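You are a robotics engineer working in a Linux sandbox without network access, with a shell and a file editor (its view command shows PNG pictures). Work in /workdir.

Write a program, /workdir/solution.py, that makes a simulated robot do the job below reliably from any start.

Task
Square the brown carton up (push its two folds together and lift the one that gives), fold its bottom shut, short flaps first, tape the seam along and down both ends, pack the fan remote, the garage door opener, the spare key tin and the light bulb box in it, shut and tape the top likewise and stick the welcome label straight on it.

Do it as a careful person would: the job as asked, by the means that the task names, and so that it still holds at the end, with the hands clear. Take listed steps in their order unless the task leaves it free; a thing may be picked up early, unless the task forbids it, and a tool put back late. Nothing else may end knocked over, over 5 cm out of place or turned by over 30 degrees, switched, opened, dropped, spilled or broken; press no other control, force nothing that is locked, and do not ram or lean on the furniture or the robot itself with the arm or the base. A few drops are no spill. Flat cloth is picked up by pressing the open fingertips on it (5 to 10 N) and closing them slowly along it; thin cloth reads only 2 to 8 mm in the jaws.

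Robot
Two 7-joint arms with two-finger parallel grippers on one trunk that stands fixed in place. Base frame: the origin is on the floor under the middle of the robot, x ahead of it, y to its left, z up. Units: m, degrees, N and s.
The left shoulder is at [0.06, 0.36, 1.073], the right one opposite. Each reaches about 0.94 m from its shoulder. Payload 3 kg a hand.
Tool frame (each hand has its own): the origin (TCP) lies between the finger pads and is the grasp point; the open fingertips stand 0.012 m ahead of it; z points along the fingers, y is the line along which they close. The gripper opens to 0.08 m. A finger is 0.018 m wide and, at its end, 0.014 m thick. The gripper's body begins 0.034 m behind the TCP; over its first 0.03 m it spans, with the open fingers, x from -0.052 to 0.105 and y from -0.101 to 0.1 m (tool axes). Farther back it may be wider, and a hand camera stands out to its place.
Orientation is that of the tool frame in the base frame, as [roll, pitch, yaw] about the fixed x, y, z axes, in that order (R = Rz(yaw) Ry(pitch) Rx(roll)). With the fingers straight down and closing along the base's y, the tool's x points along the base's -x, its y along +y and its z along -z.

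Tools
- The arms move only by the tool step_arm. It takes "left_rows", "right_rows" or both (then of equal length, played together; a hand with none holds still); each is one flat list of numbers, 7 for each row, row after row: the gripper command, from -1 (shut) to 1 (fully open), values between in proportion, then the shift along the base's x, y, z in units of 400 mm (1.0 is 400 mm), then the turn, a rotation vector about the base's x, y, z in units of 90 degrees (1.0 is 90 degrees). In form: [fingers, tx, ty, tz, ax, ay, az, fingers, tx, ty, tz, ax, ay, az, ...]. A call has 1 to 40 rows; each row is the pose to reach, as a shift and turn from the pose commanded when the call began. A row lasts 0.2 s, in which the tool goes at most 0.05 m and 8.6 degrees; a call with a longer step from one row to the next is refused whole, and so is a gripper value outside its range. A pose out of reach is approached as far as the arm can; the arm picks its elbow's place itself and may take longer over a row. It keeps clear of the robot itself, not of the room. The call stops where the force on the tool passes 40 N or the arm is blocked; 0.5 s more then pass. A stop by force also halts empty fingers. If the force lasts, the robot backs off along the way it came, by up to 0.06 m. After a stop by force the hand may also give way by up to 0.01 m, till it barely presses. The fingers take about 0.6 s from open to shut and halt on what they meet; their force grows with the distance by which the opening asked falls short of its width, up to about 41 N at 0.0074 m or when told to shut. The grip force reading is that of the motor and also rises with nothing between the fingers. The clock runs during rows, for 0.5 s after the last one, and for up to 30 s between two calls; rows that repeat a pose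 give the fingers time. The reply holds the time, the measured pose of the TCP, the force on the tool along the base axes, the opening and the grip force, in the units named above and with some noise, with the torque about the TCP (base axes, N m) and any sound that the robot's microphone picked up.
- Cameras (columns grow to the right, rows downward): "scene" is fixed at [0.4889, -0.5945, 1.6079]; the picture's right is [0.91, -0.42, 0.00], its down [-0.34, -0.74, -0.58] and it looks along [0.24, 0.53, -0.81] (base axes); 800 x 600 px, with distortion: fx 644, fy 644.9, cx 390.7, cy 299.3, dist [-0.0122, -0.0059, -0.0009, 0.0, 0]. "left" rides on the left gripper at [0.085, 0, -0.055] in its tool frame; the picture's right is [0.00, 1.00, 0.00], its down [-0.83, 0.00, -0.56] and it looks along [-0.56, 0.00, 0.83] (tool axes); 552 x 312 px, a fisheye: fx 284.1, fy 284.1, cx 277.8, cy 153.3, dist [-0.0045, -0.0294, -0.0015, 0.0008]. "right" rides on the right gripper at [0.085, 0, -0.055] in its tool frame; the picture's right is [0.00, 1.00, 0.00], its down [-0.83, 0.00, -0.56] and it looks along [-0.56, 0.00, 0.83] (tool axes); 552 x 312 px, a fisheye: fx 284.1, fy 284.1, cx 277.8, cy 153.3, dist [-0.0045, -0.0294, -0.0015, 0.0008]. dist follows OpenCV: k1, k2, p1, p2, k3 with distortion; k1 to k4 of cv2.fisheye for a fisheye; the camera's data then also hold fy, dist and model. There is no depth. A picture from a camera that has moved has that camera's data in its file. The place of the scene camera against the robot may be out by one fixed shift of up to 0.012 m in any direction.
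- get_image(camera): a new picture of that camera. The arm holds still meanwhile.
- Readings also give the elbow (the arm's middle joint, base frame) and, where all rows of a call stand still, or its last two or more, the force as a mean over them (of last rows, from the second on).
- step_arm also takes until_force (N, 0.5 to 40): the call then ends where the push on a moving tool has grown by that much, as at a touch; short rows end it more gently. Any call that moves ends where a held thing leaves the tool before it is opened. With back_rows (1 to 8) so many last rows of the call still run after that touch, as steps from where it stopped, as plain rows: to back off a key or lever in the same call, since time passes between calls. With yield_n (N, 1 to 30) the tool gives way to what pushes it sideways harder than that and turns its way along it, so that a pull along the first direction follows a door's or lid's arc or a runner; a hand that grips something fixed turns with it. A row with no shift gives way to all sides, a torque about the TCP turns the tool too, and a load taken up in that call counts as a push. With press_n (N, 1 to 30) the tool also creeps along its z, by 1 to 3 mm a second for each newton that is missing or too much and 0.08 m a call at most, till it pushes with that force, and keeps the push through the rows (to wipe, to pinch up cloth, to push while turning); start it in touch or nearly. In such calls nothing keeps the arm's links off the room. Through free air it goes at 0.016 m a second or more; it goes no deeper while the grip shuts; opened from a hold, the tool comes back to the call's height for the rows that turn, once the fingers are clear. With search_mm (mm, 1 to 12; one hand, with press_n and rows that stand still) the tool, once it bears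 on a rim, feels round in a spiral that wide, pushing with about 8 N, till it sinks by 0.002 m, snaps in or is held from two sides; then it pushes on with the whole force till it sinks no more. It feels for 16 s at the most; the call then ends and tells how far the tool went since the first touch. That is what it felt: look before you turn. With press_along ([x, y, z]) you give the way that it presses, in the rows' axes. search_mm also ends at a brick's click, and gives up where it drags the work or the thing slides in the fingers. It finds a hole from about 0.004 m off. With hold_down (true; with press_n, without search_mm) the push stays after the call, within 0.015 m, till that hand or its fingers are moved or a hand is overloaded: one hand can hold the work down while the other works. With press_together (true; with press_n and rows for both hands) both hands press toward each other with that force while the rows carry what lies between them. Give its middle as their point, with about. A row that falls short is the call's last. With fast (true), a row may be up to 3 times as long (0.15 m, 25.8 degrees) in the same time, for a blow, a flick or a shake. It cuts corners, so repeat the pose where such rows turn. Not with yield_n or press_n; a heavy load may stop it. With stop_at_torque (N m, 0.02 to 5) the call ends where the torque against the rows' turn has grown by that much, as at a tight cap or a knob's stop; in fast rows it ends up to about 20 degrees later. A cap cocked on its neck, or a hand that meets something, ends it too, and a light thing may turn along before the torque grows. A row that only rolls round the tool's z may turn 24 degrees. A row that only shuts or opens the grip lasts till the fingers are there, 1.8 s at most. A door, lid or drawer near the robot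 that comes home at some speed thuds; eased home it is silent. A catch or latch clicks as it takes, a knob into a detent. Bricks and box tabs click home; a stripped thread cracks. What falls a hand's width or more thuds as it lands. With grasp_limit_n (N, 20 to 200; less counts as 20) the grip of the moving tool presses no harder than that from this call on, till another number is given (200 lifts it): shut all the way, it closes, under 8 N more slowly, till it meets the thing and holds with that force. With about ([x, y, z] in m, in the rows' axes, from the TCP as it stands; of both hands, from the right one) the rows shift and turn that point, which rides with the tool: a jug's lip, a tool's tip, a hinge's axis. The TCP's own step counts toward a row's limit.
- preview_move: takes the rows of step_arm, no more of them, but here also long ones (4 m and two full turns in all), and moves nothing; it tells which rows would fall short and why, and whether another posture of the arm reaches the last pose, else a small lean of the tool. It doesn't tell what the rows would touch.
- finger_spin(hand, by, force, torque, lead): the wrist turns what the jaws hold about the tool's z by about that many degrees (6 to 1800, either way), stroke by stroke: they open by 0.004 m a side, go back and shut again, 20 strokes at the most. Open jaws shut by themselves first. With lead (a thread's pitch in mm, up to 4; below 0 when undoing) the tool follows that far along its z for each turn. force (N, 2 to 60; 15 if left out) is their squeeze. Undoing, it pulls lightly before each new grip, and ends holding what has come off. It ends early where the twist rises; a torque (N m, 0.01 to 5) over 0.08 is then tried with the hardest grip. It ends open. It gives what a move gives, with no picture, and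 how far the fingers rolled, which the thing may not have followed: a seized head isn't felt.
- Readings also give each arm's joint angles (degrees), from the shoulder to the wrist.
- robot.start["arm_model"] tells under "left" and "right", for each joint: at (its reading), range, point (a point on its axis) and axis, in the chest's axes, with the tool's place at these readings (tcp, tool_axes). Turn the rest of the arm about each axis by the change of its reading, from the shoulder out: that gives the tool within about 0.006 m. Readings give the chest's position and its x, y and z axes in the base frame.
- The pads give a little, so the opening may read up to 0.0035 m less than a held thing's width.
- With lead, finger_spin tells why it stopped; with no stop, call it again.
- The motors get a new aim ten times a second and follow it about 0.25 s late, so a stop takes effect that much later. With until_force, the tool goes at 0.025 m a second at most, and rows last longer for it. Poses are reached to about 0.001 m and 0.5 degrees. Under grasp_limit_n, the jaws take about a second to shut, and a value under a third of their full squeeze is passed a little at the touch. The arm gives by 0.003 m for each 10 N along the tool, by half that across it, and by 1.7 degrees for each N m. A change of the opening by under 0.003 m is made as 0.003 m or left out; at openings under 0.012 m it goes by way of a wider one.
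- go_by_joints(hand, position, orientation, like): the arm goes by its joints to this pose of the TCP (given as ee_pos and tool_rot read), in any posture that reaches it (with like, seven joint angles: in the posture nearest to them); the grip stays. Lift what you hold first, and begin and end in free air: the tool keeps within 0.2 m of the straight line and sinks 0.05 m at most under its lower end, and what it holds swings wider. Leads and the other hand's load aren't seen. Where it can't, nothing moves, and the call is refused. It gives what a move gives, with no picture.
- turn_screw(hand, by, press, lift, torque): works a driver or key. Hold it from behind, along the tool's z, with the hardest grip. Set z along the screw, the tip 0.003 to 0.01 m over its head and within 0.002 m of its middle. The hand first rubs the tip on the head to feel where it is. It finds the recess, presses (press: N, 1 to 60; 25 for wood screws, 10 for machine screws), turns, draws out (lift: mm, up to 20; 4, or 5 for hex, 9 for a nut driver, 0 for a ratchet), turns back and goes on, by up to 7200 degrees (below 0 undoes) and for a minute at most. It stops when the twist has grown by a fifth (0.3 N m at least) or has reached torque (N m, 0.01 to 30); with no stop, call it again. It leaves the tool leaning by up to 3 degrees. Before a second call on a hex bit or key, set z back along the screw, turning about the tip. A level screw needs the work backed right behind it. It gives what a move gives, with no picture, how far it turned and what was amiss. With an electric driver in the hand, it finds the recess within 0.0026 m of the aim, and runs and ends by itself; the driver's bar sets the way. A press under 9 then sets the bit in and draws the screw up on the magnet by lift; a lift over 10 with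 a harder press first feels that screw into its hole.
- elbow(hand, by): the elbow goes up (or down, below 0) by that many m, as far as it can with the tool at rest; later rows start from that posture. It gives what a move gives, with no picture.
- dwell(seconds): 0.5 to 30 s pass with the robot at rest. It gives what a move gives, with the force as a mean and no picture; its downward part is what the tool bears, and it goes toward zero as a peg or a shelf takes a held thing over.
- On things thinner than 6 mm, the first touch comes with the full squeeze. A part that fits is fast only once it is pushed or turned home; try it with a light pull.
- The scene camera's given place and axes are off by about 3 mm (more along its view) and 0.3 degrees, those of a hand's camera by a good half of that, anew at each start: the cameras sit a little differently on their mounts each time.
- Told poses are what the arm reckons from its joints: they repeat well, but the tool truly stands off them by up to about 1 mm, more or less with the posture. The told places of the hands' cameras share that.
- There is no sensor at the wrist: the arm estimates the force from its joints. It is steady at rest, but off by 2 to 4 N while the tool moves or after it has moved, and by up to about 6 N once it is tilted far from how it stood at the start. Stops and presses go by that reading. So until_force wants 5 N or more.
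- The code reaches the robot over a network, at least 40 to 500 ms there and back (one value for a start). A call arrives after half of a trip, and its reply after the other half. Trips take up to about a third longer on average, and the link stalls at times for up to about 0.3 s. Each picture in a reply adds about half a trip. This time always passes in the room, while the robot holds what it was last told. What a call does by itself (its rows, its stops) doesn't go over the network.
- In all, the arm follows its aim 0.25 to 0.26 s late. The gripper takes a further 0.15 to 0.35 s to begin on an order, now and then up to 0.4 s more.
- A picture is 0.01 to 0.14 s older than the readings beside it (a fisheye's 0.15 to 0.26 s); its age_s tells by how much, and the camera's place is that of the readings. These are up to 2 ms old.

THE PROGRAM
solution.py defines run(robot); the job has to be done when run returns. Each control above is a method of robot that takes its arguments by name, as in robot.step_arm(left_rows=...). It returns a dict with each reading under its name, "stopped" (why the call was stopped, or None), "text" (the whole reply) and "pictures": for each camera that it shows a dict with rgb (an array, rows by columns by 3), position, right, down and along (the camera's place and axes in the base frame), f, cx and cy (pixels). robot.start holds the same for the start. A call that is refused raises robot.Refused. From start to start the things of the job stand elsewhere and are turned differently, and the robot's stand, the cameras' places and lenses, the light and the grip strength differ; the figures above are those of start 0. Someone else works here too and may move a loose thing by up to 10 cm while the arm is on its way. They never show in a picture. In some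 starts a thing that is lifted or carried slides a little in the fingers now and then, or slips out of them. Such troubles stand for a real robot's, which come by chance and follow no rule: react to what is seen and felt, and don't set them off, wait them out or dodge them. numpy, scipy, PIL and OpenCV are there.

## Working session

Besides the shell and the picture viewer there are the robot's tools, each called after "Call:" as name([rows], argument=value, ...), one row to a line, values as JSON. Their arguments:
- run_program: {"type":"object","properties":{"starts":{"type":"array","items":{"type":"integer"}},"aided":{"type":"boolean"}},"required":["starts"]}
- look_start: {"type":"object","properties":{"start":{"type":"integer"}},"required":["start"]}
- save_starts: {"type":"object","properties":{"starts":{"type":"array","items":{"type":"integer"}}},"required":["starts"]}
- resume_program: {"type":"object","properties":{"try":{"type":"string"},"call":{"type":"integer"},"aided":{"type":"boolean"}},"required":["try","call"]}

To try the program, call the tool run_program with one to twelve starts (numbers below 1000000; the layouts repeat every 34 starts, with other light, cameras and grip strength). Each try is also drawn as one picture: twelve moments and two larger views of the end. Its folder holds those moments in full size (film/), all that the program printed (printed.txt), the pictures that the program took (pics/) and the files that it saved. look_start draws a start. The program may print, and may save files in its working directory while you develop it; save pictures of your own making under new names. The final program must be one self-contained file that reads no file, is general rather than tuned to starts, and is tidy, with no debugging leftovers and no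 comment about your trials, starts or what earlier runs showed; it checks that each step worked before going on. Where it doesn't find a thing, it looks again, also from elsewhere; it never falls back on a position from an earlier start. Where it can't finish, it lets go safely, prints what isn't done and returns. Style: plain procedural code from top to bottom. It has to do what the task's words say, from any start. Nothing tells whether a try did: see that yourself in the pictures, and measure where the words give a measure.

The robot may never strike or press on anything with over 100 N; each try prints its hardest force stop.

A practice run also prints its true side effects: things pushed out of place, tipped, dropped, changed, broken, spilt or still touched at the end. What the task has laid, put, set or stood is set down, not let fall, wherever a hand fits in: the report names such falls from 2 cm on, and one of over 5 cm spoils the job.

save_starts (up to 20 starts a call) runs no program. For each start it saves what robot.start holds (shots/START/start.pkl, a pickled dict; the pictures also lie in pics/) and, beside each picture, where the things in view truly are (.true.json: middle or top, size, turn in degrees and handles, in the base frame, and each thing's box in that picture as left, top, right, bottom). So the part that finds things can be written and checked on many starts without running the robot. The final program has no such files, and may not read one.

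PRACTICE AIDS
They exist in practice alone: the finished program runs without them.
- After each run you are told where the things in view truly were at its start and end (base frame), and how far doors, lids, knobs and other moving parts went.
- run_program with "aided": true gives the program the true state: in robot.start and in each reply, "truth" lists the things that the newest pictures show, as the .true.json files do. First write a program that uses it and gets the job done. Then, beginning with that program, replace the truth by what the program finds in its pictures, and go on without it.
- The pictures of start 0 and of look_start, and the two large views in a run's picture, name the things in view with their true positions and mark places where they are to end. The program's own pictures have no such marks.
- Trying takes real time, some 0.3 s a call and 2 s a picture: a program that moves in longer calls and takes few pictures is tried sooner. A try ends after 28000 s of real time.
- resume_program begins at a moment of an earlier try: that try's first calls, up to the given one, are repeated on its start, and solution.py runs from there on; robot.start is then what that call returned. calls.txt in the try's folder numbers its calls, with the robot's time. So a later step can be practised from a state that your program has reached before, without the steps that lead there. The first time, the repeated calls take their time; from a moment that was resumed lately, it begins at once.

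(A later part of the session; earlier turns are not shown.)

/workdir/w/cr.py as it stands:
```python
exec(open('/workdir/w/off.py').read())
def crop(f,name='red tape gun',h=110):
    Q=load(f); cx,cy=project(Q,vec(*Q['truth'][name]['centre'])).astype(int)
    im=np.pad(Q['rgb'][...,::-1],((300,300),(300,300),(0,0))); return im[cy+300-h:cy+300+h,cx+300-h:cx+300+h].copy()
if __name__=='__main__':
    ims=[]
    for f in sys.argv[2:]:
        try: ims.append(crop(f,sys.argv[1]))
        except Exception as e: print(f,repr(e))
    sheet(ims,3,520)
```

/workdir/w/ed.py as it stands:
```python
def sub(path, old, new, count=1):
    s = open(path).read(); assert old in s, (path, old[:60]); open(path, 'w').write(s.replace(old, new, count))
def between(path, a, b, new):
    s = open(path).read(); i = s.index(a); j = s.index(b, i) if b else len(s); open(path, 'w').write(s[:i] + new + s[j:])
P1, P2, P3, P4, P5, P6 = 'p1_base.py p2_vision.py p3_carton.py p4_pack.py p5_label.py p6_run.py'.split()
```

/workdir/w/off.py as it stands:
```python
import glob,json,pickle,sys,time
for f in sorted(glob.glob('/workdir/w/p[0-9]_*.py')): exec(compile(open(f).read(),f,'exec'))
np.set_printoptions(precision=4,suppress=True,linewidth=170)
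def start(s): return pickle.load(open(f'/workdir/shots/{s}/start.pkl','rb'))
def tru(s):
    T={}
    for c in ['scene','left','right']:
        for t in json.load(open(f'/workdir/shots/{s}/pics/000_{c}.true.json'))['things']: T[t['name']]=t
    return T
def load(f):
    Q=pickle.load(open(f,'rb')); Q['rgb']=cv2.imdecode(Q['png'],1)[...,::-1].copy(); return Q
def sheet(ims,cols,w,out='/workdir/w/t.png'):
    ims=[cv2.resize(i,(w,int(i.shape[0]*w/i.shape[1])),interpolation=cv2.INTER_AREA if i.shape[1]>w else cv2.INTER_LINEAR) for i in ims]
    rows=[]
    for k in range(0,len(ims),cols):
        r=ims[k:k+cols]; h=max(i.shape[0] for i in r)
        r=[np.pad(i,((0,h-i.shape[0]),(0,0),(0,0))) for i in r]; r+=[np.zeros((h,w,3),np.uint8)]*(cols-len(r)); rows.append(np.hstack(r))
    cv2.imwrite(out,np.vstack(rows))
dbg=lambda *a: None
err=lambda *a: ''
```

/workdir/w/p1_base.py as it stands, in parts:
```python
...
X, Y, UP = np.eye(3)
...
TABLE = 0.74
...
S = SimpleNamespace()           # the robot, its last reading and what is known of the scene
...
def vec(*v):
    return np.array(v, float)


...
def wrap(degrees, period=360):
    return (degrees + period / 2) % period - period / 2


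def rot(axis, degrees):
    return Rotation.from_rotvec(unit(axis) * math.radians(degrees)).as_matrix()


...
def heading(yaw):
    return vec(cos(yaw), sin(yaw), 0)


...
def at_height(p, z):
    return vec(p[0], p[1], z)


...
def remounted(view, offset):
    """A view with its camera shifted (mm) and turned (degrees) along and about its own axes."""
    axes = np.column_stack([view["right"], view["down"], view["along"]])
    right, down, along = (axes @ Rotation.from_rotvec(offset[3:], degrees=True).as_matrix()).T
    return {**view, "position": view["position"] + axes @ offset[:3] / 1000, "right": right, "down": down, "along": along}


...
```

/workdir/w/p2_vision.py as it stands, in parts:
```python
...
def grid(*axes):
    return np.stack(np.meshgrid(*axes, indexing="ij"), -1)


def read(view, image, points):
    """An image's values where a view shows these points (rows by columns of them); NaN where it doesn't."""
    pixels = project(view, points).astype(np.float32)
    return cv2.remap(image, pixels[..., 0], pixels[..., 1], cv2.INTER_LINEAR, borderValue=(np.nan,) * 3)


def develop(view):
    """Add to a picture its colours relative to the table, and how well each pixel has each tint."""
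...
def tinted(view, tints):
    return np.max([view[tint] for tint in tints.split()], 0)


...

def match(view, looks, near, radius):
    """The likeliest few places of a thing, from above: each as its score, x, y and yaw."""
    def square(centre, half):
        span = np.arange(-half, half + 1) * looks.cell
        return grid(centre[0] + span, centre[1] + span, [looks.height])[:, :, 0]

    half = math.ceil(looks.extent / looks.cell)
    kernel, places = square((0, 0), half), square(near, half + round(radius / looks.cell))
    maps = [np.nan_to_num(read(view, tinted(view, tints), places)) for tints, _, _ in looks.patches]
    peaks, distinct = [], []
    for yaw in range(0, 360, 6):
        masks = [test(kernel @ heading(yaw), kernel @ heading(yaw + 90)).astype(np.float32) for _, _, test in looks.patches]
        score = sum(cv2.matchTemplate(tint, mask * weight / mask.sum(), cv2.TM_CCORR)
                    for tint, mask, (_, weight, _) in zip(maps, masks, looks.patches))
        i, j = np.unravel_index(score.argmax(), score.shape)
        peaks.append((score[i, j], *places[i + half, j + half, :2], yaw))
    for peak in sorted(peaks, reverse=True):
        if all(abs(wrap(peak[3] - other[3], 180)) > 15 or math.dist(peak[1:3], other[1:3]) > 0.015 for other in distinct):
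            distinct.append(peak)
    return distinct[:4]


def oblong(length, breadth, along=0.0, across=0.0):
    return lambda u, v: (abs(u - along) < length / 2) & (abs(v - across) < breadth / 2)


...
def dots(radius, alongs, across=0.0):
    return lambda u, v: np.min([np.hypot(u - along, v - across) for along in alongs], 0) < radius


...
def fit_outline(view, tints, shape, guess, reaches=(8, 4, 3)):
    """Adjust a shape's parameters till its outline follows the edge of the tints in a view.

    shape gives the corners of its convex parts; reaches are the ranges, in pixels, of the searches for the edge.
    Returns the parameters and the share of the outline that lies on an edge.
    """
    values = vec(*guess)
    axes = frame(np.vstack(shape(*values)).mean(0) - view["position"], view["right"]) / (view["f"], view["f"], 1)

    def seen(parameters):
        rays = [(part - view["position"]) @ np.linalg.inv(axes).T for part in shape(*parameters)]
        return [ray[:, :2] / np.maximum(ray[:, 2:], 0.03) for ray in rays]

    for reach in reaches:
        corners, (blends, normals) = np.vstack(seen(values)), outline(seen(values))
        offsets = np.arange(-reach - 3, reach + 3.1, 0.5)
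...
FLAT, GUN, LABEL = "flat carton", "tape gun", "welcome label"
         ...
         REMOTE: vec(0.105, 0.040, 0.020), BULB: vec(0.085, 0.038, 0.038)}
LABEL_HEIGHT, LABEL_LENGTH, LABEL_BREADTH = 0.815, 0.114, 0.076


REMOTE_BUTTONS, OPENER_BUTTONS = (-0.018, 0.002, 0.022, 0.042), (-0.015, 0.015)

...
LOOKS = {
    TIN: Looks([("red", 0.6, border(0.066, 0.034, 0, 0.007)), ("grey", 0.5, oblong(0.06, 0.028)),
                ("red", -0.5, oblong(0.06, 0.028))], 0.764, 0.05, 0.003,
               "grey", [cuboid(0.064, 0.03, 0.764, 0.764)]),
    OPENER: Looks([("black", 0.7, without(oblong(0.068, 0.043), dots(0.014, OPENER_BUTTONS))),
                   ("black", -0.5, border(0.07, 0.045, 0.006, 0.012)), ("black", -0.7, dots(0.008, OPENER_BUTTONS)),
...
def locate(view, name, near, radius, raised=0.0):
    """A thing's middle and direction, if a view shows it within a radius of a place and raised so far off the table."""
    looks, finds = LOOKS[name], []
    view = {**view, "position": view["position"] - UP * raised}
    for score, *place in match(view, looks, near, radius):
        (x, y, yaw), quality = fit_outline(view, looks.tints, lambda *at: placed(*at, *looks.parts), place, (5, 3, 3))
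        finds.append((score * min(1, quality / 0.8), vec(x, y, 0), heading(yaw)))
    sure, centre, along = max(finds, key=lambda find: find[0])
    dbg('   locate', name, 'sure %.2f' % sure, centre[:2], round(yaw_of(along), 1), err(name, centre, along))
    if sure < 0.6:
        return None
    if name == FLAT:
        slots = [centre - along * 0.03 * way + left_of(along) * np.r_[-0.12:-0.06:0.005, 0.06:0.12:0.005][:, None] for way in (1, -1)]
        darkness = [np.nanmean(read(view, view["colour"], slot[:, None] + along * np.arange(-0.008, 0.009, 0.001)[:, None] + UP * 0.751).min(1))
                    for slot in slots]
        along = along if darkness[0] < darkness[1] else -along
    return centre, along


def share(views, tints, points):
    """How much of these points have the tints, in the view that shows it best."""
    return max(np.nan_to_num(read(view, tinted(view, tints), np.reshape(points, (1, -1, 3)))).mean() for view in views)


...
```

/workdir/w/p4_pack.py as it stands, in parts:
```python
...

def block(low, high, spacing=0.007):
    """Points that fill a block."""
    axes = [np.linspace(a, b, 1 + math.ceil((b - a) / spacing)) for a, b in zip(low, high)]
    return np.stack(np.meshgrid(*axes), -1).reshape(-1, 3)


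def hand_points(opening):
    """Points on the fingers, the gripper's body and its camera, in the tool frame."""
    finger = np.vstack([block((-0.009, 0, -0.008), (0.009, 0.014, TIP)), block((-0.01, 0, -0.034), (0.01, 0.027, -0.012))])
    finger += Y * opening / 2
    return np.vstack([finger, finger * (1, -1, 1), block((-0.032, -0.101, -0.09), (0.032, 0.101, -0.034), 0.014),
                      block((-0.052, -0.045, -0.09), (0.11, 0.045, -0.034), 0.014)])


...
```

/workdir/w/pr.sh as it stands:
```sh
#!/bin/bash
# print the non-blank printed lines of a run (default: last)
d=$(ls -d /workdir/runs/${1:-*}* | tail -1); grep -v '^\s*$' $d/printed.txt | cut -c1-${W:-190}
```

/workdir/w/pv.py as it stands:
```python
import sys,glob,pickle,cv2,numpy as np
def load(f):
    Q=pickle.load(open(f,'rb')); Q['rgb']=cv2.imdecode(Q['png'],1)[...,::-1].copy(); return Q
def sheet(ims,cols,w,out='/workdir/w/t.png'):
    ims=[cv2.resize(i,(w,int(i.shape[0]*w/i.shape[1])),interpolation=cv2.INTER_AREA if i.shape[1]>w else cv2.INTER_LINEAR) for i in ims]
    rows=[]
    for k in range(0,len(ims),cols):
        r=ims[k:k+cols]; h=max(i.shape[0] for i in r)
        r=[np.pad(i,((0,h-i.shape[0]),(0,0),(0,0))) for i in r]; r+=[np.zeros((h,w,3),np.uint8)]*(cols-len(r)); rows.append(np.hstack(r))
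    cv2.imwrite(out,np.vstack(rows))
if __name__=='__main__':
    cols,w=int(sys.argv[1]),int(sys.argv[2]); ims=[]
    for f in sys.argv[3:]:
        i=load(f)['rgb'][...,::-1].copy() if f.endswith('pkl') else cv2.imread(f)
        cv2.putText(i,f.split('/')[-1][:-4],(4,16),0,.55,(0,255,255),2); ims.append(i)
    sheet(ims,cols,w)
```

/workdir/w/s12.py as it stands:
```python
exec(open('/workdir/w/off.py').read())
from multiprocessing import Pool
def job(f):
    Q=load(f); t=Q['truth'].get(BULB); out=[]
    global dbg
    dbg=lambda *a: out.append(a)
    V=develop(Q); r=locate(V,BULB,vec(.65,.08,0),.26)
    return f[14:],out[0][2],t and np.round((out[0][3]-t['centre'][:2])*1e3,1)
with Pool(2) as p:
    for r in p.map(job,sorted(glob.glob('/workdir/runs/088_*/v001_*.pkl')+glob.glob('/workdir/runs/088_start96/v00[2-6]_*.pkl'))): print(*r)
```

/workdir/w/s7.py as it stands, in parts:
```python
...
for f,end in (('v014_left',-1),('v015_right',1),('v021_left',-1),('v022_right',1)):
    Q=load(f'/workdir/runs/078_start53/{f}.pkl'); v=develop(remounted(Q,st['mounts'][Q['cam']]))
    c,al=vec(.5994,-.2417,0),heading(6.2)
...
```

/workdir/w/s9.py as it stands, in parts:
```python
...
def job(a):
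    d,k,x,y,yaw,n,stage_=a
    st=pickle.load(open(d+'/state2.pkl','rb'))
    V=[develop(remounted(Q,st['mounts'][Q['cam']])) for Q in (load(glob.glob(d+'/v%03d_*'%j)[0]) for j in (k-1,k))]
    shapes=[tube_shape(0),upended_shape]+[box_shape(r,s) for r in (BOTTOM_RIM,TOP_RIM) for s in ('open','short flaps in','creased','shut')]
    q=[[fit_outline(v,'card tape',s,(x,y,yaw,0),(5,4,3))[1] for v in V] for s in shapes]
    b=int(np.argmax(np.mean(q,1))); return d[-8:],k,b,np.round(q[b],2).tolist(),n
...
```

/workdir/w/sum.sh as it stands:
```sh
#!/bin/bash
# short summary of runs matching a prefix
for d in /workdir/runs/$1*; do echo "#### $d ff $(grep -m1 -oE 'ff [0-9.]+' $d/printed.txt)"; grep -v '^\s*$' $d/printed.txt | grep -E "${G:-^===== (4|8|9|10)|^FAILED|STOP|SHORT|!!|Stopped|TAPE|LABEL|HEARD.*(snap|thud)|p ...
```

```bash
cd /workdir/w; G='^FAILED|STOP|SHORT|!!|Stopped|TAPE|HEARD.*(snap|thud|crack)' W=130 ./sum.sh 090 | grep -v "until_force\|touch" | cut -c1-130
```

```text
#### /workdir/runs/090_start137 ff ff 34.5
   HEARD t408 heard: snap
   HEARD t419 heard: thud
   STOP stopped in row 7 (right hand): the held thing left the tool; the commanded pose is now the measured one
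FAILED Failed('the tape gun has slipped out of the fingers') ['tape:1163', 'put_gun:797', 'go:170', 'move:1530', 'move:161']
TAPE [1. 1. 1.]
   STOP stopped in row 4 (left hand): the held thing left the tool; the commanded pose is now the measured one
FAILED Failed('a move of the left hand ended early (stopped in row 4 (left hand): the held thing left the tool; the commanded pose
   HEARD t758 heard: thud
   STOP stopped in row 5 (right hand): the held thing left the tool; the commanded pose is now the measured one
FAILED Failed('a move of the right hand ended early (stopped in row 5 (right hand): the held thing left the tool; the commanded po
FAILED Failed("the fan remote isn't in the fingers") ['fetch_and_put:1369', 'put_in_carton:1355', 'grip_item:1316', 'grip:580', 'n
   HEARD t1280 heard: snap
TAPE [1. 1. 1.]
#### /workdir/runs/090_start141 ff ff 29.2
   HEARD t386 heard: snap
   HEARD t398 heard: thud
   STOP stopped in row 15 (right hand): the held thing left the tool; the commanded pose is now the measured one
FAILED Failed('the tape gun has slipped out of the fingers') ['tape:1163', 'put_gun:797', 'go:170', 'move:1530', 'move:161']
TAPE [1. 1. 1.]
   HEARD t1040 heard: snap
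   STOP stopped in row 15 (right hand): the held thing left the tool; the commanded pose is now the measured one
FAILED Failed('the tape gun has slipped out of the fingers') ['tape:1162', 'tape_seam:1155', 'go:170', 'move:1530', 'move:161']
TAPE [1. 1. 1.]
#### /workdir/runs/090_start142 ff ff 39.3
   HEARD t406 heard: snap
   STOP stopped in row 13 (right hand): the held thing left the tool; the commanded pose is now the measured one
FAILED Failed('the tape gun has slipped out of the fingers') ['tape:1162', 'tape_seam:1155', 'go:170', 'move:1530', 'move:161']
TAPE [1. 1. 1.]
FAILED Failed("the light bulb box can't be set down") ['fetch_and_put:1370', 'relay:1339', 'set_down:591', 'need:29']
   SHORT t786 |l [0.599, -0.19, 1.097] F[0.5, -0.5, 0.3] w0.0364 |r [0.42, -0.56, 1.14] F[-0.8, 2.8, 0.9] w0.0796
FAILED Failed("the tape gun can't be found") ['shut_top:1490', 'shut_face:1200', 'bring_gun:806', 'see:747', 'search:703']
Stopped: the tape gun can't be found. Not done: shutting and taping the top, sticking the label on, putting the tape gun back.
#### /workdir/runs/090_start144 ff ff 23.7
   HEARD t392 heard: snap
TAPE [1. 1. 1.]
   HEARD t1018 heard: snap, rip, snap, rip
   HEARD t1027 heard: snap
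TAPE [1. 1. 1.]
#### /workdir/runs/090_start145 ff ff 22.1
   HEARD t390 heard: snap
TAPE [1. 1. 1.]
   HEARD t992 heard: rip, snap, rip
   HEARD t998 heard: snap
TAPE [1. 1. 1.]
#### /workdir/runs/090_start146 ff ff 39.3
   HEARD t450 heard: snap
TAPE [1. 1. 1.]
   HEARD t1238 heard: snap
TAPE [1. 1. 1.]
#### /workdir/runs/090_start147 ff ff 33.0
   HEARD t442 heard: snap
TAPE [1. 1. 1.]
   HEARD t1155 heard: snap
TAPE [1. 1. 1.]
#### /workdir/runs/090_start148 ff ff 34.1
   HEARD t416 heard: snap
TAPE [1. 1. 1.]
   HEARD t1081 heard: snap
TAPE [1. 1. 1.]
#### /workdir/runs/090_start149 ff ff 27.6
   HEARD t393 heard: snap
TAPE [1. 1. 1.]
   HEARD t1013 heard: snap
TAPE [1. 1. 1.]
#### /workdir/runs/090_start96 ff ff 38.2
FAILED Failed("the tape doesn't stick") ['tape:1162', 'tape_seam:1131', 'need:29']
   HEARD t569 heard: snap
TAPE [1. 1. 1.]
   STOP stopped in row 14 (left hand): the held thing left the tool; the commanded pose is now the measured one
FAILED Failed('a move of the left hand ended early (stopped in row 14 (left hand): the held thing left the tool; the commanded pos
   STOP stopped in row 1 (left hand): the held thing left the tool; the commanded pose is now the measured one
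FAILED Failed("the garage door opener isn't in the fingers") ['fetch_and_put:1369', 'put_in_carton:1355', 'grip_item:1316', 'grip:
   HEARD t1447 heard: snap
TAPE [1. 1. 1.]
```

```bash
cd /workdir/w; for s in 137 141 142; do echo "## $s"; ./pr.sh 090_start$s | grep -B7 -A3 "tape gun has slipped out of the fingers')" | grep -v "pic \|Letting" | cut -c1-170; done; ./pr.sh 090_start142 | grep -B8 -A12 "can't be set down')" | cut -c1-170
```

```text
## 137
run t407 |r [0.39, -0.274, 1.026] F[-5.6, -1.3, -4.3] w0.0224
   HEARD t408 heard: snap
run t408 |r [0.403, -0.273, 1.036] F[-5.0, -0.9, -4.4] w0.0224
  q [38, 29, 8, 100, 38, 28, -68] [-20, 20, 6, 93, -2, 67, -13]
   HEARD t419 heard: thud
   STOP stopped in row 7 (right hand): the held thing left the tool; the commanded pose is now the measured one
FAILED Failed('the tape gun has slipped out of the fingers') ['tape:1163', 'put_gun:797', 'go:170', 'move:1530', 'move:161']
 t419 |l [0.575, -0.174, 0.982] F[0.1, 0.4, -1.8] w0.0403 |r [0.659, -0.671, 0.965] F[1.0, -1.1, 0.7] w0.0
  q [38, 29, 8, 100, 38, 28, -68] [-31, 25, 3, 102, 3, 46, -30]
## 141
run t385 |r [0.388, -0.281, 1.027] F[-6.0, -2.8, -4.0] w0.0224
   HEARD t386 heard: snap
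run t386 |r [0.401, -0.278, 1.036] F[-7.5, 0.0, -3.9] w0.0227
  q [39, 29, 7, 100, 38, 27, -67] [-21, 21, 8, 92, -3, 68, -14]
   HEARD t398 heard: thud
   STOP stopped in row 15 (right hand): the held thing left the tool; the commanded pose is now the measured one
FAILED Failed('the tape gun has slipped out of the fingers') ['tape:1163', 'put_gun:797', 'go:170', 'move:1530', 'move:161']
 t398 |l [0.571, -0.178, 0.983] F[-2.8, 0.7, -1.1] w0.0395 |r [0.62, -0.818, 0.833] F[0.3, -0.9, 1.5] w0.0
  q [39, 29, 7, 100, 38, 27, -67] [-47, 44, 7, 95, 12, 30, -51]
--
  q [28, 44, 21, 99, 36, 15, -75] [-40, 11, 13, 162, 69, 85, -65]
run t1036 |r [0.366, -0.279, 0.931] F[-6.3, -0.7, -4.5] w0.0224
run t1038 |r [0.387, -0.276, 0.948] F[-6.6, -1.2, -4.8] w0.0227
   HEARD t1040 heard: snap
run t1040 |r [0.4, -0.274, 0.957] F[-5.9, 0.0, -4.5] w0.0227
   STOP stopped in row 15 (right hand): the held thing left the tool; the commanded pose is now the measured one
FAILED Failed('the tape gun has slipped out of the fingers') ['tape:1162', 'tape_seam:1155', 'go:170', 'move:1530', 'move:161']
 t1046 |l [0.57, -0.177, 0.905] F[-1.8, 0.0, 0.1] w0.0406 |r [0.683, -0.485, 1.063] F[-1.2, 1.2, 1.6] w0.0
  q [29, 38, 19, 100, 34, 19, -70] [-33, 45, 11, 63, 42, 114, 46]
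## 142
  q [38, 33, 8, 100, 43, 23, -73] [-38, -8, 10, 167, 68, 94, -52]
run t402 |r [0.365, -0.28, 1.01] F[-7.6, 1.1, -3.2] w0.022
run t404 |r [0.385, -0.277, 1.026] F[-8.1, -1.4, -3.8] w0.022
   HEARD t406 heard: snap
run t406 |r [0.398, -0.274, 1.036] F[-11.2, 0.4, -4.2] w0.0223
   STOP stopped in row 13 (right hand): the held thing left the tool; the commanded pose is now the measured one
FAILED Failed('the tape gun has slipped out of the fingers') ['tape:1162', 'tape_seam:1155', 'go:170', 'move:1530', 'move:161']
 t413 |l [0.572, -0.175, 0.984] F[-1.5, 0.6, 3.0] w0.0403 |r [0.688, -0.471, 1.063] F[-2.1, 0.8, -1.3] w0.0
  q [39, 29, 6, 100, 39, 28, -68] [-34, 44, 10, 68, 51, 112, 54]
```

```bash
cd /workdir/runs; ls 090_start142 | grep -v pkl; grep -n "left the tool" 090_start*/calls.txt | cut -c1-200; head -c 600 090_start142/calls.txt
```

```text
calls.txt
film
film.png
pics
printed.txt
solution.py
1 2.4 s step_arm
2 4.3 s step_arm
3 4.5 s get_image
4 8.2 s step_arm
5 10.7 s step_arm
6 10.8 s get_image
7 13.8 s step_arm
8 16.2 s step_arm
9 16.4 s get_image
10 20.2 s step_arm
11 20.4 s get_image
12 26.3 s step_arm
13 27.9 s step_arm
14 28.0 s get_image
15 32.3 s step_arm
16 36.4 s step_arm
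17 36.6 s get_image
18 40.3 s step_arm
19 40.5 s get_image
20 43.5 s step_arm
21 43.7 s get_image
22 50.2 s step_arm
23 50.4 s get_image
24 52.9 s step_arm
25 53.2 s get_image
26 56.0 s step_arm
27 59.1 s step_arm
28 61.6 s step_arm
29 62.9 s step_arm
30 63.1 s get_image
31 66.6 s step_arm
32 66.8 s get
```

```bash
cd /workdir/w
./pr.sh 090_start142 | grep -B6 -A14 "can't be set down\")" | cut -c1-150; ./pr.sh 090_start142 | grep -n "pic\|locate tape" | tail -42 | cut -c1-110 | paste - - | tail -21 | cut -c1-150 | head -8; python - <<'EOF'
exec(open('/workdir/w/off.py').read())
for f in sorted(glob.glob('/workdir/runs/090_start142/v*.pkl'))[22:]:
    t=pickle.load(open(f,'rb'))['truth'].get('red tape gun')
    if t: last=t; print(f[-14:-4],end=' ')
print(last)
EOF
```

```text
   locate light bulb box sure 1.02 [0.5945 0.0642] -6.9 err [-1.5  0.2] 0.1 z0.759 tilt 0
grip t771 |l [0.594, 0.064, 0.765] F[1.5, 0.4, 1.1] w0.0371
   STOP stopped in row 1 (left hand): the force on the tool changed by as much as was asked; the commanded pose now lies on the row's line, as far alo
   STOP stopped in row 1 (left hand): the force on the tool changed by as much as was asked; the commanded pose now lies on the row's line, as far alo
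   STOP stopped in row 1 (left hand): the force on the tool changed by as much as was asked; the commanded pose now lies on the row's line, as far alo
Letting go, as the light bulb box can't be set down.
FAILED Failed("the light bulb box can't be set down") ['fetch_and_put:1370', 'relay:1339', 'set_down:591', 'need:29']
 t780 |l [0.601, -0.191, 0.786] F[1.0, 1.6, 1.1] w0.0364 |r [0.42, -0.56, 1.121] F[-1.8, 0.8, 0.1] w0.0796
  q [45, 64, 1, 60, -1, 56, 46] [-32, -26, 3, 138, 2, 68, -30]
   SHORT t786 |l [0.599, -0.19, 1.097] F[0.5, -0.5, 0.3] w0.0364 |r [0.42, -0.56, 1.14] F[-0.8, 2.8, 0.9] w0.0796
  q [45, 57, 1, 26, -1, 97, 46] [-32, -27, 3, 135, 2, 71, -30]
   STOP stopped in row 2 (left hand): the force on the tool changed by as much as was asked; the commanded pose now lies on the row's line, as far alo
  pic 68 left
  pic 69 right
   carton [0.92]
BOX [ 0.5993 -0.4017] yaw 8.6 skew 0.7 err [ 0.2 -0.3] -0.4 true skew 0.6  btf=-1.4 bw=89.4 ftf=-1.5 rtf=0.5
  pic 70 right
INSIDE 0.000 0.000
   light bulb box {'centre': [0.596, 0.065, 0.759], 'size': [0.085, 0.038, 0.038], 'yaw': 173.0, 'tilt': 0, 'foot_top_z': [0.74, 0.778]}
  pic 71 right
   locate light bulb box sure 0.00 [ 0.627 -0.082] -120.0 err [  31. -147.] 67.0 z0.759 tilt 0
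328:  pic 88 right	329:   locate tape gun sure 0.01 [ 0.6777 -0.6565] -121.3 err [ -96.3 -116.5] 26.7
330:  pic 89 right	331:   locate tape gun sure 0.00 [ 0.7041 -0.6583] -108.0 err [ -69.9 -118.3] 40.0
332:  pic 90 right	333:   locate tape gun sure 0.00 [ 0.5201 -0.9383] -6.0 err [-253.9 -398.3] -38.0
334:  pic 91 left	335:   locate tape gun sure 0.00 [ 0.39 -0.18] -6.0 err [-384.  360.] -38.0
336:  pic 92 right	337:   locate tape gun sure 0.17 [ 0.772  -0.5313] -165.9 
338:  pic 93 left	339:   locate tape gun sure 0.00 [ 0.5  -0.09] -6.0 
340:  pic 94 left	341:   locate tape gun sure 0.00 [ 0.812 -0.364] 120.0 
342:  pic 95 right	343:   locate tape gun sure 0.13 [ 0.8276 -0.4529] -103.8 
v028_right v029_right v030_right v088_right v089_right v090_right /v091_left v096_right /v097_left v098_right /v099_left v102_right /v103_left v108_right {'name': 'red tape gun', 'centre': [0.774, -0.54, 0.767], 'size': [0.307, 0.125, 0.058], 'yaw': -148.0, 'tilt': 176, 'foot_top_z': [0.727, 0.808], 'handles': [[0.862, -0.506, 0.761]]}
```

```bash
cd /workdir/w; R=../runs/090_start142; python cr.py 'red tape gun' $R/v030_right.pkl $R/v088_right.pkl $R/v089_right.pkl $R/v090_right.pkl $R/v096_right.pkl $R/v098_right.pkl; python pv.py 3 520 $R/v088_right.pkl $R/v089_right.pkl $R/v090_right.pkl $R/v092_right.pkl $R/v096_right.pkl $R/v098_right.pkl; grep -n "412\.\|413\.\|414\.\|41[5-9]\.\|42[0-9]\." $R/calls.txt | head -14 | cut -d: -f2 | tr '\n' ';'
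```

```text
171 412.6 s step_arm;172 413.9 s step_arm;173 415.4 s step_arm;174 416.5 s step_arm;175 418.8 s step_arm;176 424.7 s step_arm;177 424.9 s get_image;178 425.3 s get_image;179 429.1 s step_arm;180 429.3 s get_image;
```

View /workdir/w/t.png

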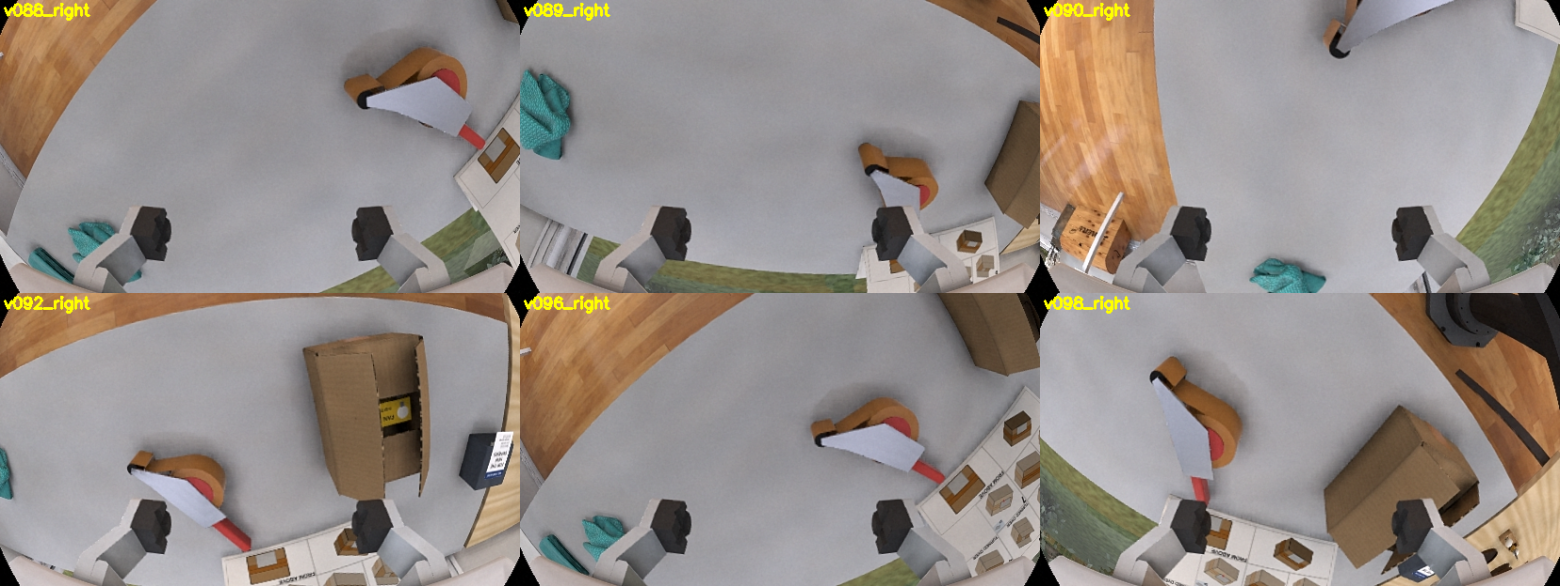

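```bash
cd /workdir/w; cat > g1.py <<'EOF'
exec(open('/workdir/w/off.py').read())
def rect(f,z,st=None,truth=None,cls=False):
    Q=load(f); t=truth or Q['truth']['red tape gun']
    m=pickle.load(open(f.rsplit('/',1)[0]+'/state2.pkl','rb'))['mounts'][Q['cam']] if st is None else st
    V=develop(remounted(Q,m)); u=np.arange(-.2,.2,.0008); v=np.arange(.12,-.12,-.0008)
    P=at_height(t['centre'],z)+u[None,:,None]*heading(t['yaw'])+v[:,None,None]*heading(t['yaw']+90)
    src=V['rgb'][...,::-1].astype(np.float32) if not cls else np.dstack([V['black'],V['tape']*.7,np.maximum(V['red'],V['tape'])]).astype(np.float32)*255
    im=np.nan_to_num(read(V,src,P)).clip(0,255).astype(np.uint8).copy()
    for k in np.arange(-.15,.2,.05): cv2.line(im,(int((k+.2)/.0008),0),(int((k+.2)/.0008),300),(255,255,0) if abs(k)<1e-6 else (0,160,0),1)
    for k in np.arange(-.1,.11,.05): cv2.line(im,(0,int((.12-k)/.0008)),(500,int((.12-k)/.0008)),(255,255,0) if abs(k)<1e-6 else (0,160,0),1)
    d=V['position']-at_height(t['centre'],z); cv2.putText(im,'%s cam %.2f %.2f %.2f'%(f[-14:-4],d@heading(t['yaw']),d@heading(t['yaw']+90),d[2]),(2,12),0,.45,(0,255,255),1)
    return im
if __name__=='__main__':
    R='/workdir/runs/090_start142/'; T=load(R+'v088_right.pkl')['truth']['red tape gun']
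    E='/workdir/runs/078_start53/'; TE=load(E+'v029_right.pkl')['truth']['red tape gun']; Z=np.zeros(6)
    sheet([rect(R+'v088_right.pkl',.796),rect(R+'v098_right.pkl',.796),rect(R+'v098_right.pkl',.796,cls=True),rect(R+'v011_right.pkl' if 0 else sorted(glob.glob(R+'v01[0-3]_right.pkl'))[0],.795),rect(E+'v036_right.pkl',.79,Z,TE),rect(E+'v036_right.pkl',.79,Z,TE,True)],3,500)
EOF
python g1.py
```

```text
(no output)
```

View /workdir/w/t.png

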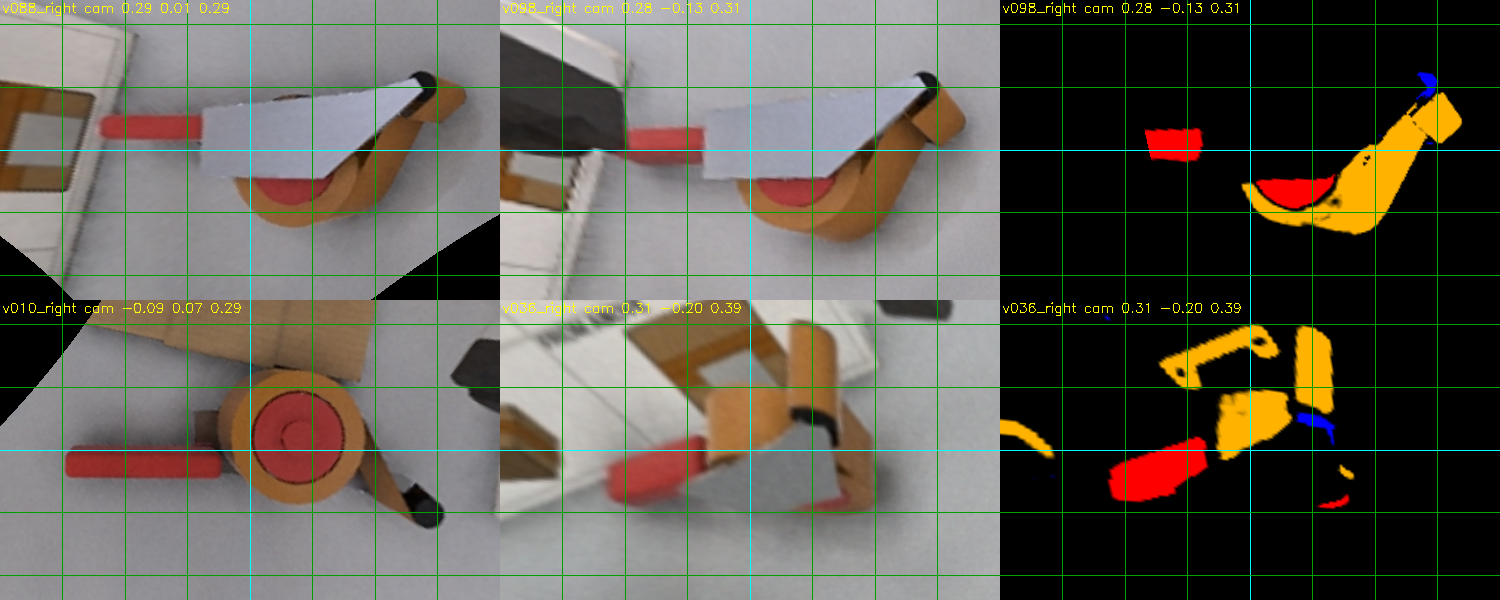

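```bash
cd /workdir/w; for s in 137 96; do echo "## $s"; ./pr.sh 090_start$s | sed -n '/===== 4/,/===== 8/p' | grep -v "pic \|Letting\|carton \[\|^BOX\|^  q\|as much as" | cut -c1-135 | grep -B3 -A6 "FAILED" ; done;  ./pr.sh 090_start96 | grep -B14 -A3 "doesn't stick\")" | grep -v "pic "| cut -c1-150
```

```text
## 137
   locate spare key tin sure 1.03 [0.6504 0.0202] 1.9 err [0.4 0.2] -0.1 z0.752 tilt 0
grip t512 |l [0.628, 0.02, 0.758] F[0.1, -0.9, -0.1] w0.0498
   STOP stopped in row 4 (left hand): the held thing left the tool; the commanded pose is now the measured one
FAILED Failed('a move of the left hand ended early (stopped in row 4 (left hand): the held thing left the tool; the commanded pose is n
 t515 |l [0.624, -0.001, 0.89] F[-0.8, 0.1, -1.4] w0.0297 |r [0.421, -0.559, 1.12] F[1.7, 0.0, 1.9] w0.0799
INSIDE 0.000 0.000
   spare key tin {'centre': [0.587, 0.019, 0.752], 'size': [0.08, 0.05, 0.024], 'yaw': 13.0, 'tilt': 0, 'foot_top_z': [0.74, 0.764]}
   locate spare key tin sure 0.00 [ 0.579 -0.052] 90.0 err [ -8. -71.] 77.0 z0.752 tilt 0
   locate spare key tin sure 0.00 [ 0.591 -0.058] 90.0 err [  4. -77.] 77.0 z0.752 tilt 0
   locate spare key tin sure 0.00 [ 0.564 -0.049] -78.0 err [-23. -68.] 89.0 z0.752 tilt 0
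--
grip t755 |r [0.6, -0.189, 0.762] F[1.6, -1.0, 1.0] w0.0396
   HEARD t758 heard: thud
   STOP stopped in row 5 (right hand): the held thing left the tool; the commanded pose is now the measured one
FAILED Failed('a move of the right hand ended early (stopped in row 5 (right hand): the held thing left the tool; the commanded pose is
 t758 |l [0.42, 0.299, 1.12] F[-0.7, -1.1, -1.3] w0.0799 |r [0.6, -0.19, 0.958] F[1.1, -2.2, 1.7] w0.0297
INSIDE 0.052 0.054
   fan remote {'centre': [0.606, -0.209, 0.75], 'size': [0.105, 0.04, 0.02], 'yaw': 169.0, 'tilt': 0, 'foot_top_z': [0.74, 0.76]}
   locate fan remote sure 1.13 [ 0.6063 -0.2081] 169.0 err [0.3 0.9] -0.0 z0.750 tilt 0
grip t805 |l [0.578, -0.202, 0.757] F[-0.2, -1.0, 1.9] w0.0396
set t812 |l [0.571, -0.19, 0.757] F[0.3, -0.3, 1.8] w0.0617
   locate fan remote sure 1.12 [ 0.5999 -0.1892] 179.4 err [0.9 0.8] -0.6 z0.750 tilt 0
grip t834 |r [0.6, -0.189, 0.763] F[0.3, -1.3, 1.2] w0.0
FAILED Failed("the fan remote isn't in the fingers") ['fetch_and_put:1369', 'put_in_carton:1355', 'grip_item:1316', 'grip:580', 'need:2
 t834 |l [0.42, 0.3, 1.12] F[0.7, -2.8, -0.9] w0.0799 |r [0.6, -0.189, 0.763] F[0.3, -1.3, 1.2] w0.0
INSIDE 0.052 0.053
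   fan remote {'centre': [0.572, -0.095, 0.75], 'size': [0.105, 0.04, 0.02], 'yaw': -180.0, 'tilt': 0, 'foot_top_z': [0.74, 0.76]}
   locate fan remote sure 1.13 [ 0.5736 -0.0948] -179.9 err [1.6 0.2] 0.1 z0.750 tilt 0
   locate fan remote sure 1.14 [ 0.5721 -0.0945] -180.0 err [0.1 0.5] 0.0 z0.750 tilt 0
grip t877 |l [0.572, -0.094, 0.756] F[0.1, -1.6, 0.6] w0.0396
## 96
   locate spare key tin sure 1.05 [0.6139 0.0951] -175.6 err [-1.1 -0.9] 0.4 z0.752 tilt 0
grip t693 |l [0.602, 0.093, 0.759] F[-0.2, 0.0, -0.5] w0.0496
   STOP stopped in row 14 (left hand): the held thing left the tool; the commanded pose is now the measured one
FAILED Failed('a move of the left hand ended early (stopped in row 14 (left hand): the held thing left the tool; the commanded pose is 
 t699 |l [0.558, -0.19, 0.789] F[-1.1, 0.3, -1.1] w0.0355 |r [0.42, -0.561, 1.12] F[0.3, 0.5, -0.8] w0.08
   STOP stopped in row 1 (left hand): the held thing left the tool; the commanded pose is now the measured one
INSIDE 0.000 0.000
   spare key tin {'centre': [0.575, -0.189, 0.752], 'size': [0.08, 0.05, 0.024], 'yaw': -175.0, 'tilt': 0, 'foot_top_z': [0.74, 0.764]}
   locate spare key tin sure 1.04 [ 0.5748 -0.1893] -174.8 err [-0.2 -0.3] 0.2 z0.752 tilt 0
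grip t746 |r [0.55, -0.192, 0.766] F[0.5, 1.9, -2.6] w0.0496
--
set t820 |l [0.6, -0.19, 0.762] F[-0.1, 1.4, -0.5] w0.0675
   locate garage door opener sure 0.93 [ 0.6002 -0.1904] -0.1 err [-0.8 -1.4] -0.1 z0.750 tilt 0
grip t843 |r [0.57, -0.19, 0.762] F[-0.1, -0.7, -0.6] w0.0
FAILED Failed("the garage door opener isn't in the fingers") ['fetch_and_put:1369', 'put_in_carton:1355', 'grip_item:1316', 'grip:580',
 t843 |l [0.42, 0.3, 1.12] F[0.1, 0.7, -0.2] w0.08 |r [0.57, -0.19, 0.762] F[-0.1, -0.7, -0.6] w0.0
INSIDE 0.002 0.002
   garage door opener {'centre': [0.65, -0.217, 0.75], 'size': [0.07, 0.045, 0.02], 'yaw': 176.0, 'tilt': 0, 'foot_top_z': [0.74, 0.76]
   locate garage door opener sure 0.95 [ 0.6497 -0.2182] -4.4 err [-0.3 -1.2] -0.4 z0.750 tilt 0
   locate garage door opener sure 0.97 [ 0.6489 -0.2175] -4.5 err [-1.1 -0.5] -0.5 z0.750 tilt 0
pinch t892 |r [0.611, -0.484, 0.909] F[0.0, 1.7, -0.5] w0.0032
   GUN taken centre [ 9.   0.5 36. ] handle [ 5.  0. 10.] ff 38.3 M [-0.12, 0.17, 0.03]  bbf=90.4 bw=88.7 fbf=90.3 ftf=2 lbf=91 ltf=0 lw=91.3 rbf=91
  q [59, 49, -2, 69, -38, 59, -84] [-40, 45, 19, 70, 48, 109, 58]
   GUN poised centre [ 9.  -0.5 36. ] handle [ 4. -1.  9.] ff 38.1 M [-0.13, 0.39, -0.1]  bbf=90.4 bw=88.7 fbf=90.3 ftf=2 lbf=91 ltf=0 lw=91.3 rbf=91
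  q [59, 49, -2, 69, -38, 59, -84] [-20, 46, 26, 63, 54, 91, 74]
  q [59, 49, -2, 69, -38, 59, -84] [-19, 50, 25, 66, 53, 88, 68]
feel -0.0025 t408 |l [0.552, -0.255, 0.938] F[-0.7, 0.0, 20.2] w0.0285 |r [0.763, -0.219, 1.06] F[4.4, 1.2, -2.8] w0.0218
run t410 |r [0.757, -0.22, 1.073] F[5.0, 1.1, -3.9] w0.0221
run t412 |r [0.777, -0.216, 1.059] F[-1.1, 1.2, -2.4] w0.0218
run t415 |r [0.752, -0.221, 1.074] F[5.4, 1.2, -4.0] w0.0224
run t418 |r [0.776, -0.216, 1.059] F[-1.4, 0.1, -2.3] w0.0218
run t422 |r [0.747, -0.221, 1.073] F[3.9, 0.5, -3.4] w0.023
run t424 |r [0.777, -0.216, 1.058] F[-1.5, -0.3, -2.8] w0.0218
Letting go, as the tape doesn't stick.
FAILED Failed("the tape doesn't stick") ['tape:1162', 'tape_seam:1131', 'need:29']
 t424 |l [0.552, -0.255, 0.938] F[-0.5, -0.2, 19.9] w0.0285 |r [0.777, -0.216, 1.058] F[-1.5, -0.3, -2.8] w0.0218
  q [59, 49, -2, 69, -38, 59, -84] [-20, 49, 25, 68, 54, 88, 67]
   STOP stopped in row 2 (right hand): the force on the tool changed by as much as was asked; the commanded pose now lies on the row's line, as far al
```

```bash
cd /workdir/w; cp p2_vision.py old_p2d.txt; cp p3_carton.py old_p3d.txt; cp p4_pack.py old_p4d.txt; cat > /tmp/e.py <<'EOF'
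exec(open('/workdir/w/ed.py').read())
between(P2, 'def match(', 'def oblong(', '''def square(centre, extent, cell, height):
    span = np.arange(-round(extent / cell), round(extent / cell) + 1) * cell
    return grid(centre[0] + span, centre[1] + span, [height])[:, :, 0]


def match(view, tints, weights, places):
    """The likeliest few places of a thing on a level grid: each as its score, x, y and yaw.

    weights tells for a yaw how much each of the tints counts in the cells around the thing's middle.
    """
    maps = [np.nan_to_num(read(view, tinted(view, tint), places)) for tint in tints]
    peaks, distinct = [], []
    for yaw in range(0, 360, 6):
        score = sum(cv2.matchTemplate(seen, weight.astype(np.float32), cv2.TM_CCORR) for seen, weight in zip(maps, weights(yaw)))
        margin = (len(places) - len(score)) // 2
        i, j = np.unravel_index(score.argmax(), score.shape)
        peaks.append((score[i, j], *places[i + margin, j + margin, :2], yaw))
    for peak in sorted(peaks, reverse=True):
        if all(abs(wrap(peak[3] - other[3], 180)) > 15 or math.dist(peak[1:3], other[1:3]) > 0.015 for other in distinct):
            distinct.append(peak)
    return distinct[:4]


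''')
between(P2, '''    looks, finds = LOOKS[name], []''', '''        (x, y, yaw), quality = fit_outline(view, looks.tints''', '''    looks, finds = LOOKS[name], []
    view = {**view, "position": view["position"] - UP * raised}
    cells = square((0, 0), looks.extent, looks.cell, 0)

    def weights(yaw):
        masks = [region(cells @ heading(yaw), cells @ heading(yaw + 90)) for _, _, region in looks.patches]
        return [mask * weight / mask.sum() for mask, (_, weight, _) in zip(masks, looks.patches)]

    places = square(near, looks.extent + radius, looks.cell, looks.height)
    for score, *place in match(view, [tints for tints, _, _ in looks.patches], weights, places):
''')
sub(P2, '''    if sure < 0.6:
        return None
    if name == FLAT:''', '''    if sure < 0.6:
        return locate_fallen_gun(view, near, radius) if name == GUN and S.gun_home else None
    if name == GUN:
        S.gun_rest = RIGHT_WAY_UP
    if name == FLAT:''')
sub(P2, '''def share(views''', '''def gun_model(rest):
    """Points that fill the tape gun as it rests, and the tint of each: 1 for red, 2 for tape, 3 for its side plate."""
    points = block((-0.153, -0.063, -0.029), (0.155, 0.064, 0.027), 0.003)
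    u, v, w = points.T
    red = (oblong(0.132, 0.021, -0.087, -0.0175)(u, v) & (abs(w) < 0.015)) | (dots(0.037, [0.038], 0.0095)(u, v) & (w > -0.027))
    strip = (abs(v + 1.5 * u - 0.16) < 0.004) & (abs(u - 0.11) < 0.025)
    tape = (dots(0.054, [0.038], 0.0095)(u, v) | dots(0.013, [0.1425], -0.051)(u, v) | strip) & (abs(w) < 0.024)
    plate = (u > -0.038) & (v > -0.04 - 0.15 * u) & (v < np.minimum(0.022, 0.073 - 0.85 * u)) & (w < -0.027)
    tints = np.select([red, tape, plate], [1, 2, 3])
    points = points[tints > 0] @ (rot(Y, -rest[1]) @ rot(X, rest[0])).T
    return points + UP * (TABLE - points[:, 2].min()), tints[tints > 0]


def locate_fallen_gun(view, near, radius):
    """The tape gun's middle and direction however it rests, by drawing it as the camera would see it."""
    cell, half, height = 0.004, 52, 0.785

    def find(rest, near, radius):
        model, tints = gun_model(rest)
        eye = view["position"] - at_height(near, 0)

        def weights(yaw):
            points = model @ rot(UP, yaw).T
            order = np.argsort(points @ (eye - UP * height))
            cast = points + (eye - points) * (height - points[:, 2:]) / (eye[2] - points[:, 2:])
            drawing = np.zeros((2 * half + 1,) * 2)
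            drawing[tuple(np.clip(np.rint(cast[order, :2] / cell).astype(int) + half, 0, 2 * half).T)] = tints[order]
            masks = [(drawing == tint).astype(np.float32) for tint in (1, 2)]
            return [(mask - 0.3 * cv2.dilate(mask, np.ones((9, 9)))) / (1.4 * mask.sum() + 1) for mask in masks]

        return match(view, ("red", "tape"), weights, square(near, half * cell + radius, cell, height))[0]

    rests = RIGHT_WAY_UP, ON_ITS_BACK, ON_ITS_ROLL, ON_ITS_ROLLER
    roughly = max(find(rest, near, radius) for rest in rests)[1:3]
    finds = [(*find(rest, roughly, 0.05), rest) for rest in rests]
    sure, x, y, yaw, rest = max(finds); dbg('   fallen gun', np.round([find[0] for find in finds], 2), (round(x, 3), round(y, 3), yaw), rest, err(GUN, vec(x, y, 0), heading(yaw)))
    if sure > 0.5:
        S.gun_rest = rest
        return vec(x, y, 0), heading(yaw)


def share(views''')
sub(P2, '''LABEL_HEIGHT, LABEL_LENGTH, LABEL_BREADTH = 0.815, 0.114, 0.076


''', '''LABEL_HEIGHT, LABEL_LENGTH, LABEL_BREADTH = 0.815, 0.114, 0.076
# How the tape gun can come to rest: its roll about its length, and its pitch.
RIGHT_WAY_UP, ON_ITS_BACK, ON_ITS_ROLL, ON_ITS_ROLLER = (0, 0), (180, 4), (-90, 21), (90, 7)
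''')
between(P4, 'def block(', 'def hand_points', '')
sub(P2, '''def read(view''', '''def block(low, high, spacing=0.007):
    """Points that fill a block."""
    return grid(*(np.linspace(a, b, 1 + math.ceil((b - a) / spacing)) for a, b in zip(low, high))).reshape(-1, 3)


def read(view''')
EOF
python /tmp/e.py
cat > g2.py <<'EOF'
exec(open('/workdir/w/off.py').read())
from multiprocessing import Pool
def job(a):
    f,near,r=a; Q=load(f); out=[]
    global dbg
    dbg=lambda *a: out.append(a)
    S.gun_home=1; t=time.time(); locate_fallen_gun(develop(Q),vec(*near,0),r)
    return f[14:],*out[0][1:],'%.1fs'%(time.time()-t)
R='/workdir/runs/090_start142/'; E='/workdir/runs/078_start53/'
J=[(R+f'v{k:03d}_right.pkl',(.7,-.55),.26) for k in (88,89,90,92,96,98)]+[(E+f'v{k:03d}_right.pkl',(.7,-.5),.26) for k in (30,36)]+[(R+'v010_right.pkl',(.66,-.5),.26),(R+'v002_right.pkl',(.66,-.42),.26)]
J+=[(f,(.65,.08),.26) for f in sorted(glob.glob('/workdir/runs/090_start14[1-5]/v001_left.pkl'))]+[(R+'v091_left.pkl',(.65,.08),.26),(R+'v094_left.pkl',(.72,-.12),.26),(R+'v095_right.pkl',(.6,-.2),.26)]
with Pool(2) as p:
    for r in p.map(job,J): print(*r)
EOF
python g2.py; python s12.py | head -3
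```

```text
090_start142/v088_right.pkl [0.25 0.61 0.25 0.25] (np.float64(0.772), np.float64(-0.542), 210) (180, 4)  1.6s
090_start142/v089_right.pkl [0.23 0.44 0.14 0.18] (np.float64(0.772), np.float64(-0.546), 210) (180, 4)  1.6s
090_start142/v090_right.pkl [0.03 0.02 0.09 0.04] (np.float64(0.412), np.float64(-0.71), 192) (-90, 21)  1.6s
090_start142/v092_right.pkl [0.29 0.59 0.37 0.28] (np.float64(0.772), np.float64(-0.534), 210) (180, 4)  1.5s
090_start142/v096_right.pkl [0.21 0.56 0.24 0.3 ] (np.float64(0.772), np.float64(-0.538), 210) (180, 4)  1.5s
090_start142/v098_right.pkl [0.29 0.6  0.31 0.31] (np.float64(0.772), np.float64(-0.542), 210) (180, 4)  1.5s
078_start53/v030_right.pkl [0.17 0.2  0.19 0.14] (np.float64(0.908), np.float64(-0.404), 30) (180, 4)  1.6s
078_start53/v036_right.pkl [0.26 0.3  0.55 0.28] (np.float64(0.808), np.float64(-0.432), 246) (-90, 21)  1.6s
090_start142/v010_right.pkl [0.63 0.3  0.35 0.32] (np.float64(0.656), np.float64(-0.552), 18) (0, 0)  1.6s
090_start142/v002_right.pkl [0.68 0.31 0.41 0.41] (np.float64(0.656), np.float64(-0.548), 18) (0, 0)  1.7s
090_start141/v001_left.pkl [0.08 0.13 0.1  0.1 ] (np.float64(0.434), np.float64(0.016), 234) (180, 4)  1.7s
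090_start142/v001_left.pkl [0.1  0.17 0.15 0.16] (np.float64(0.494), np.float64(0.124), 216) (180, 4)  1.6s
090_start144/v001_left.pkl [0.09 0.14 0.13 0.12] (np.float64(0.434), np.float64(0.008), 222) (180, 4)  1.6s
090_start145/v001_left.pkl [0.11 0.11 0.13 0.11] (np.float64(0.538), np.float64(0.04), 162) (-90, 21)  1.6s
090_start142/v091_left.pkl [0.09 0.14 0.13 0.14] (np.float64(0.494), np.float64(0.124), 216) (180, 4)  1.5s
090_start142/v094_left.pkl [0.07 0.12 0.1  0.15] (np.float64(0.856), np.float64(-0.368), 120) (90, 7)  1.7s
090_start142/v095_right.pkl [0.18 0.21 0.26 0.31] (np.float64(0.4), np.float64(-0.004), 90) (90, 7)  1.7s
088_start126/v001_left.pkl sure 1.04 [-0.7 -0.2]
088_start50/v001_left.pkl sure 1.00 [-0.1 -1.2]
088_start57/v001_left.pkl sure 0.96 [ 0.6 -2.9]
```

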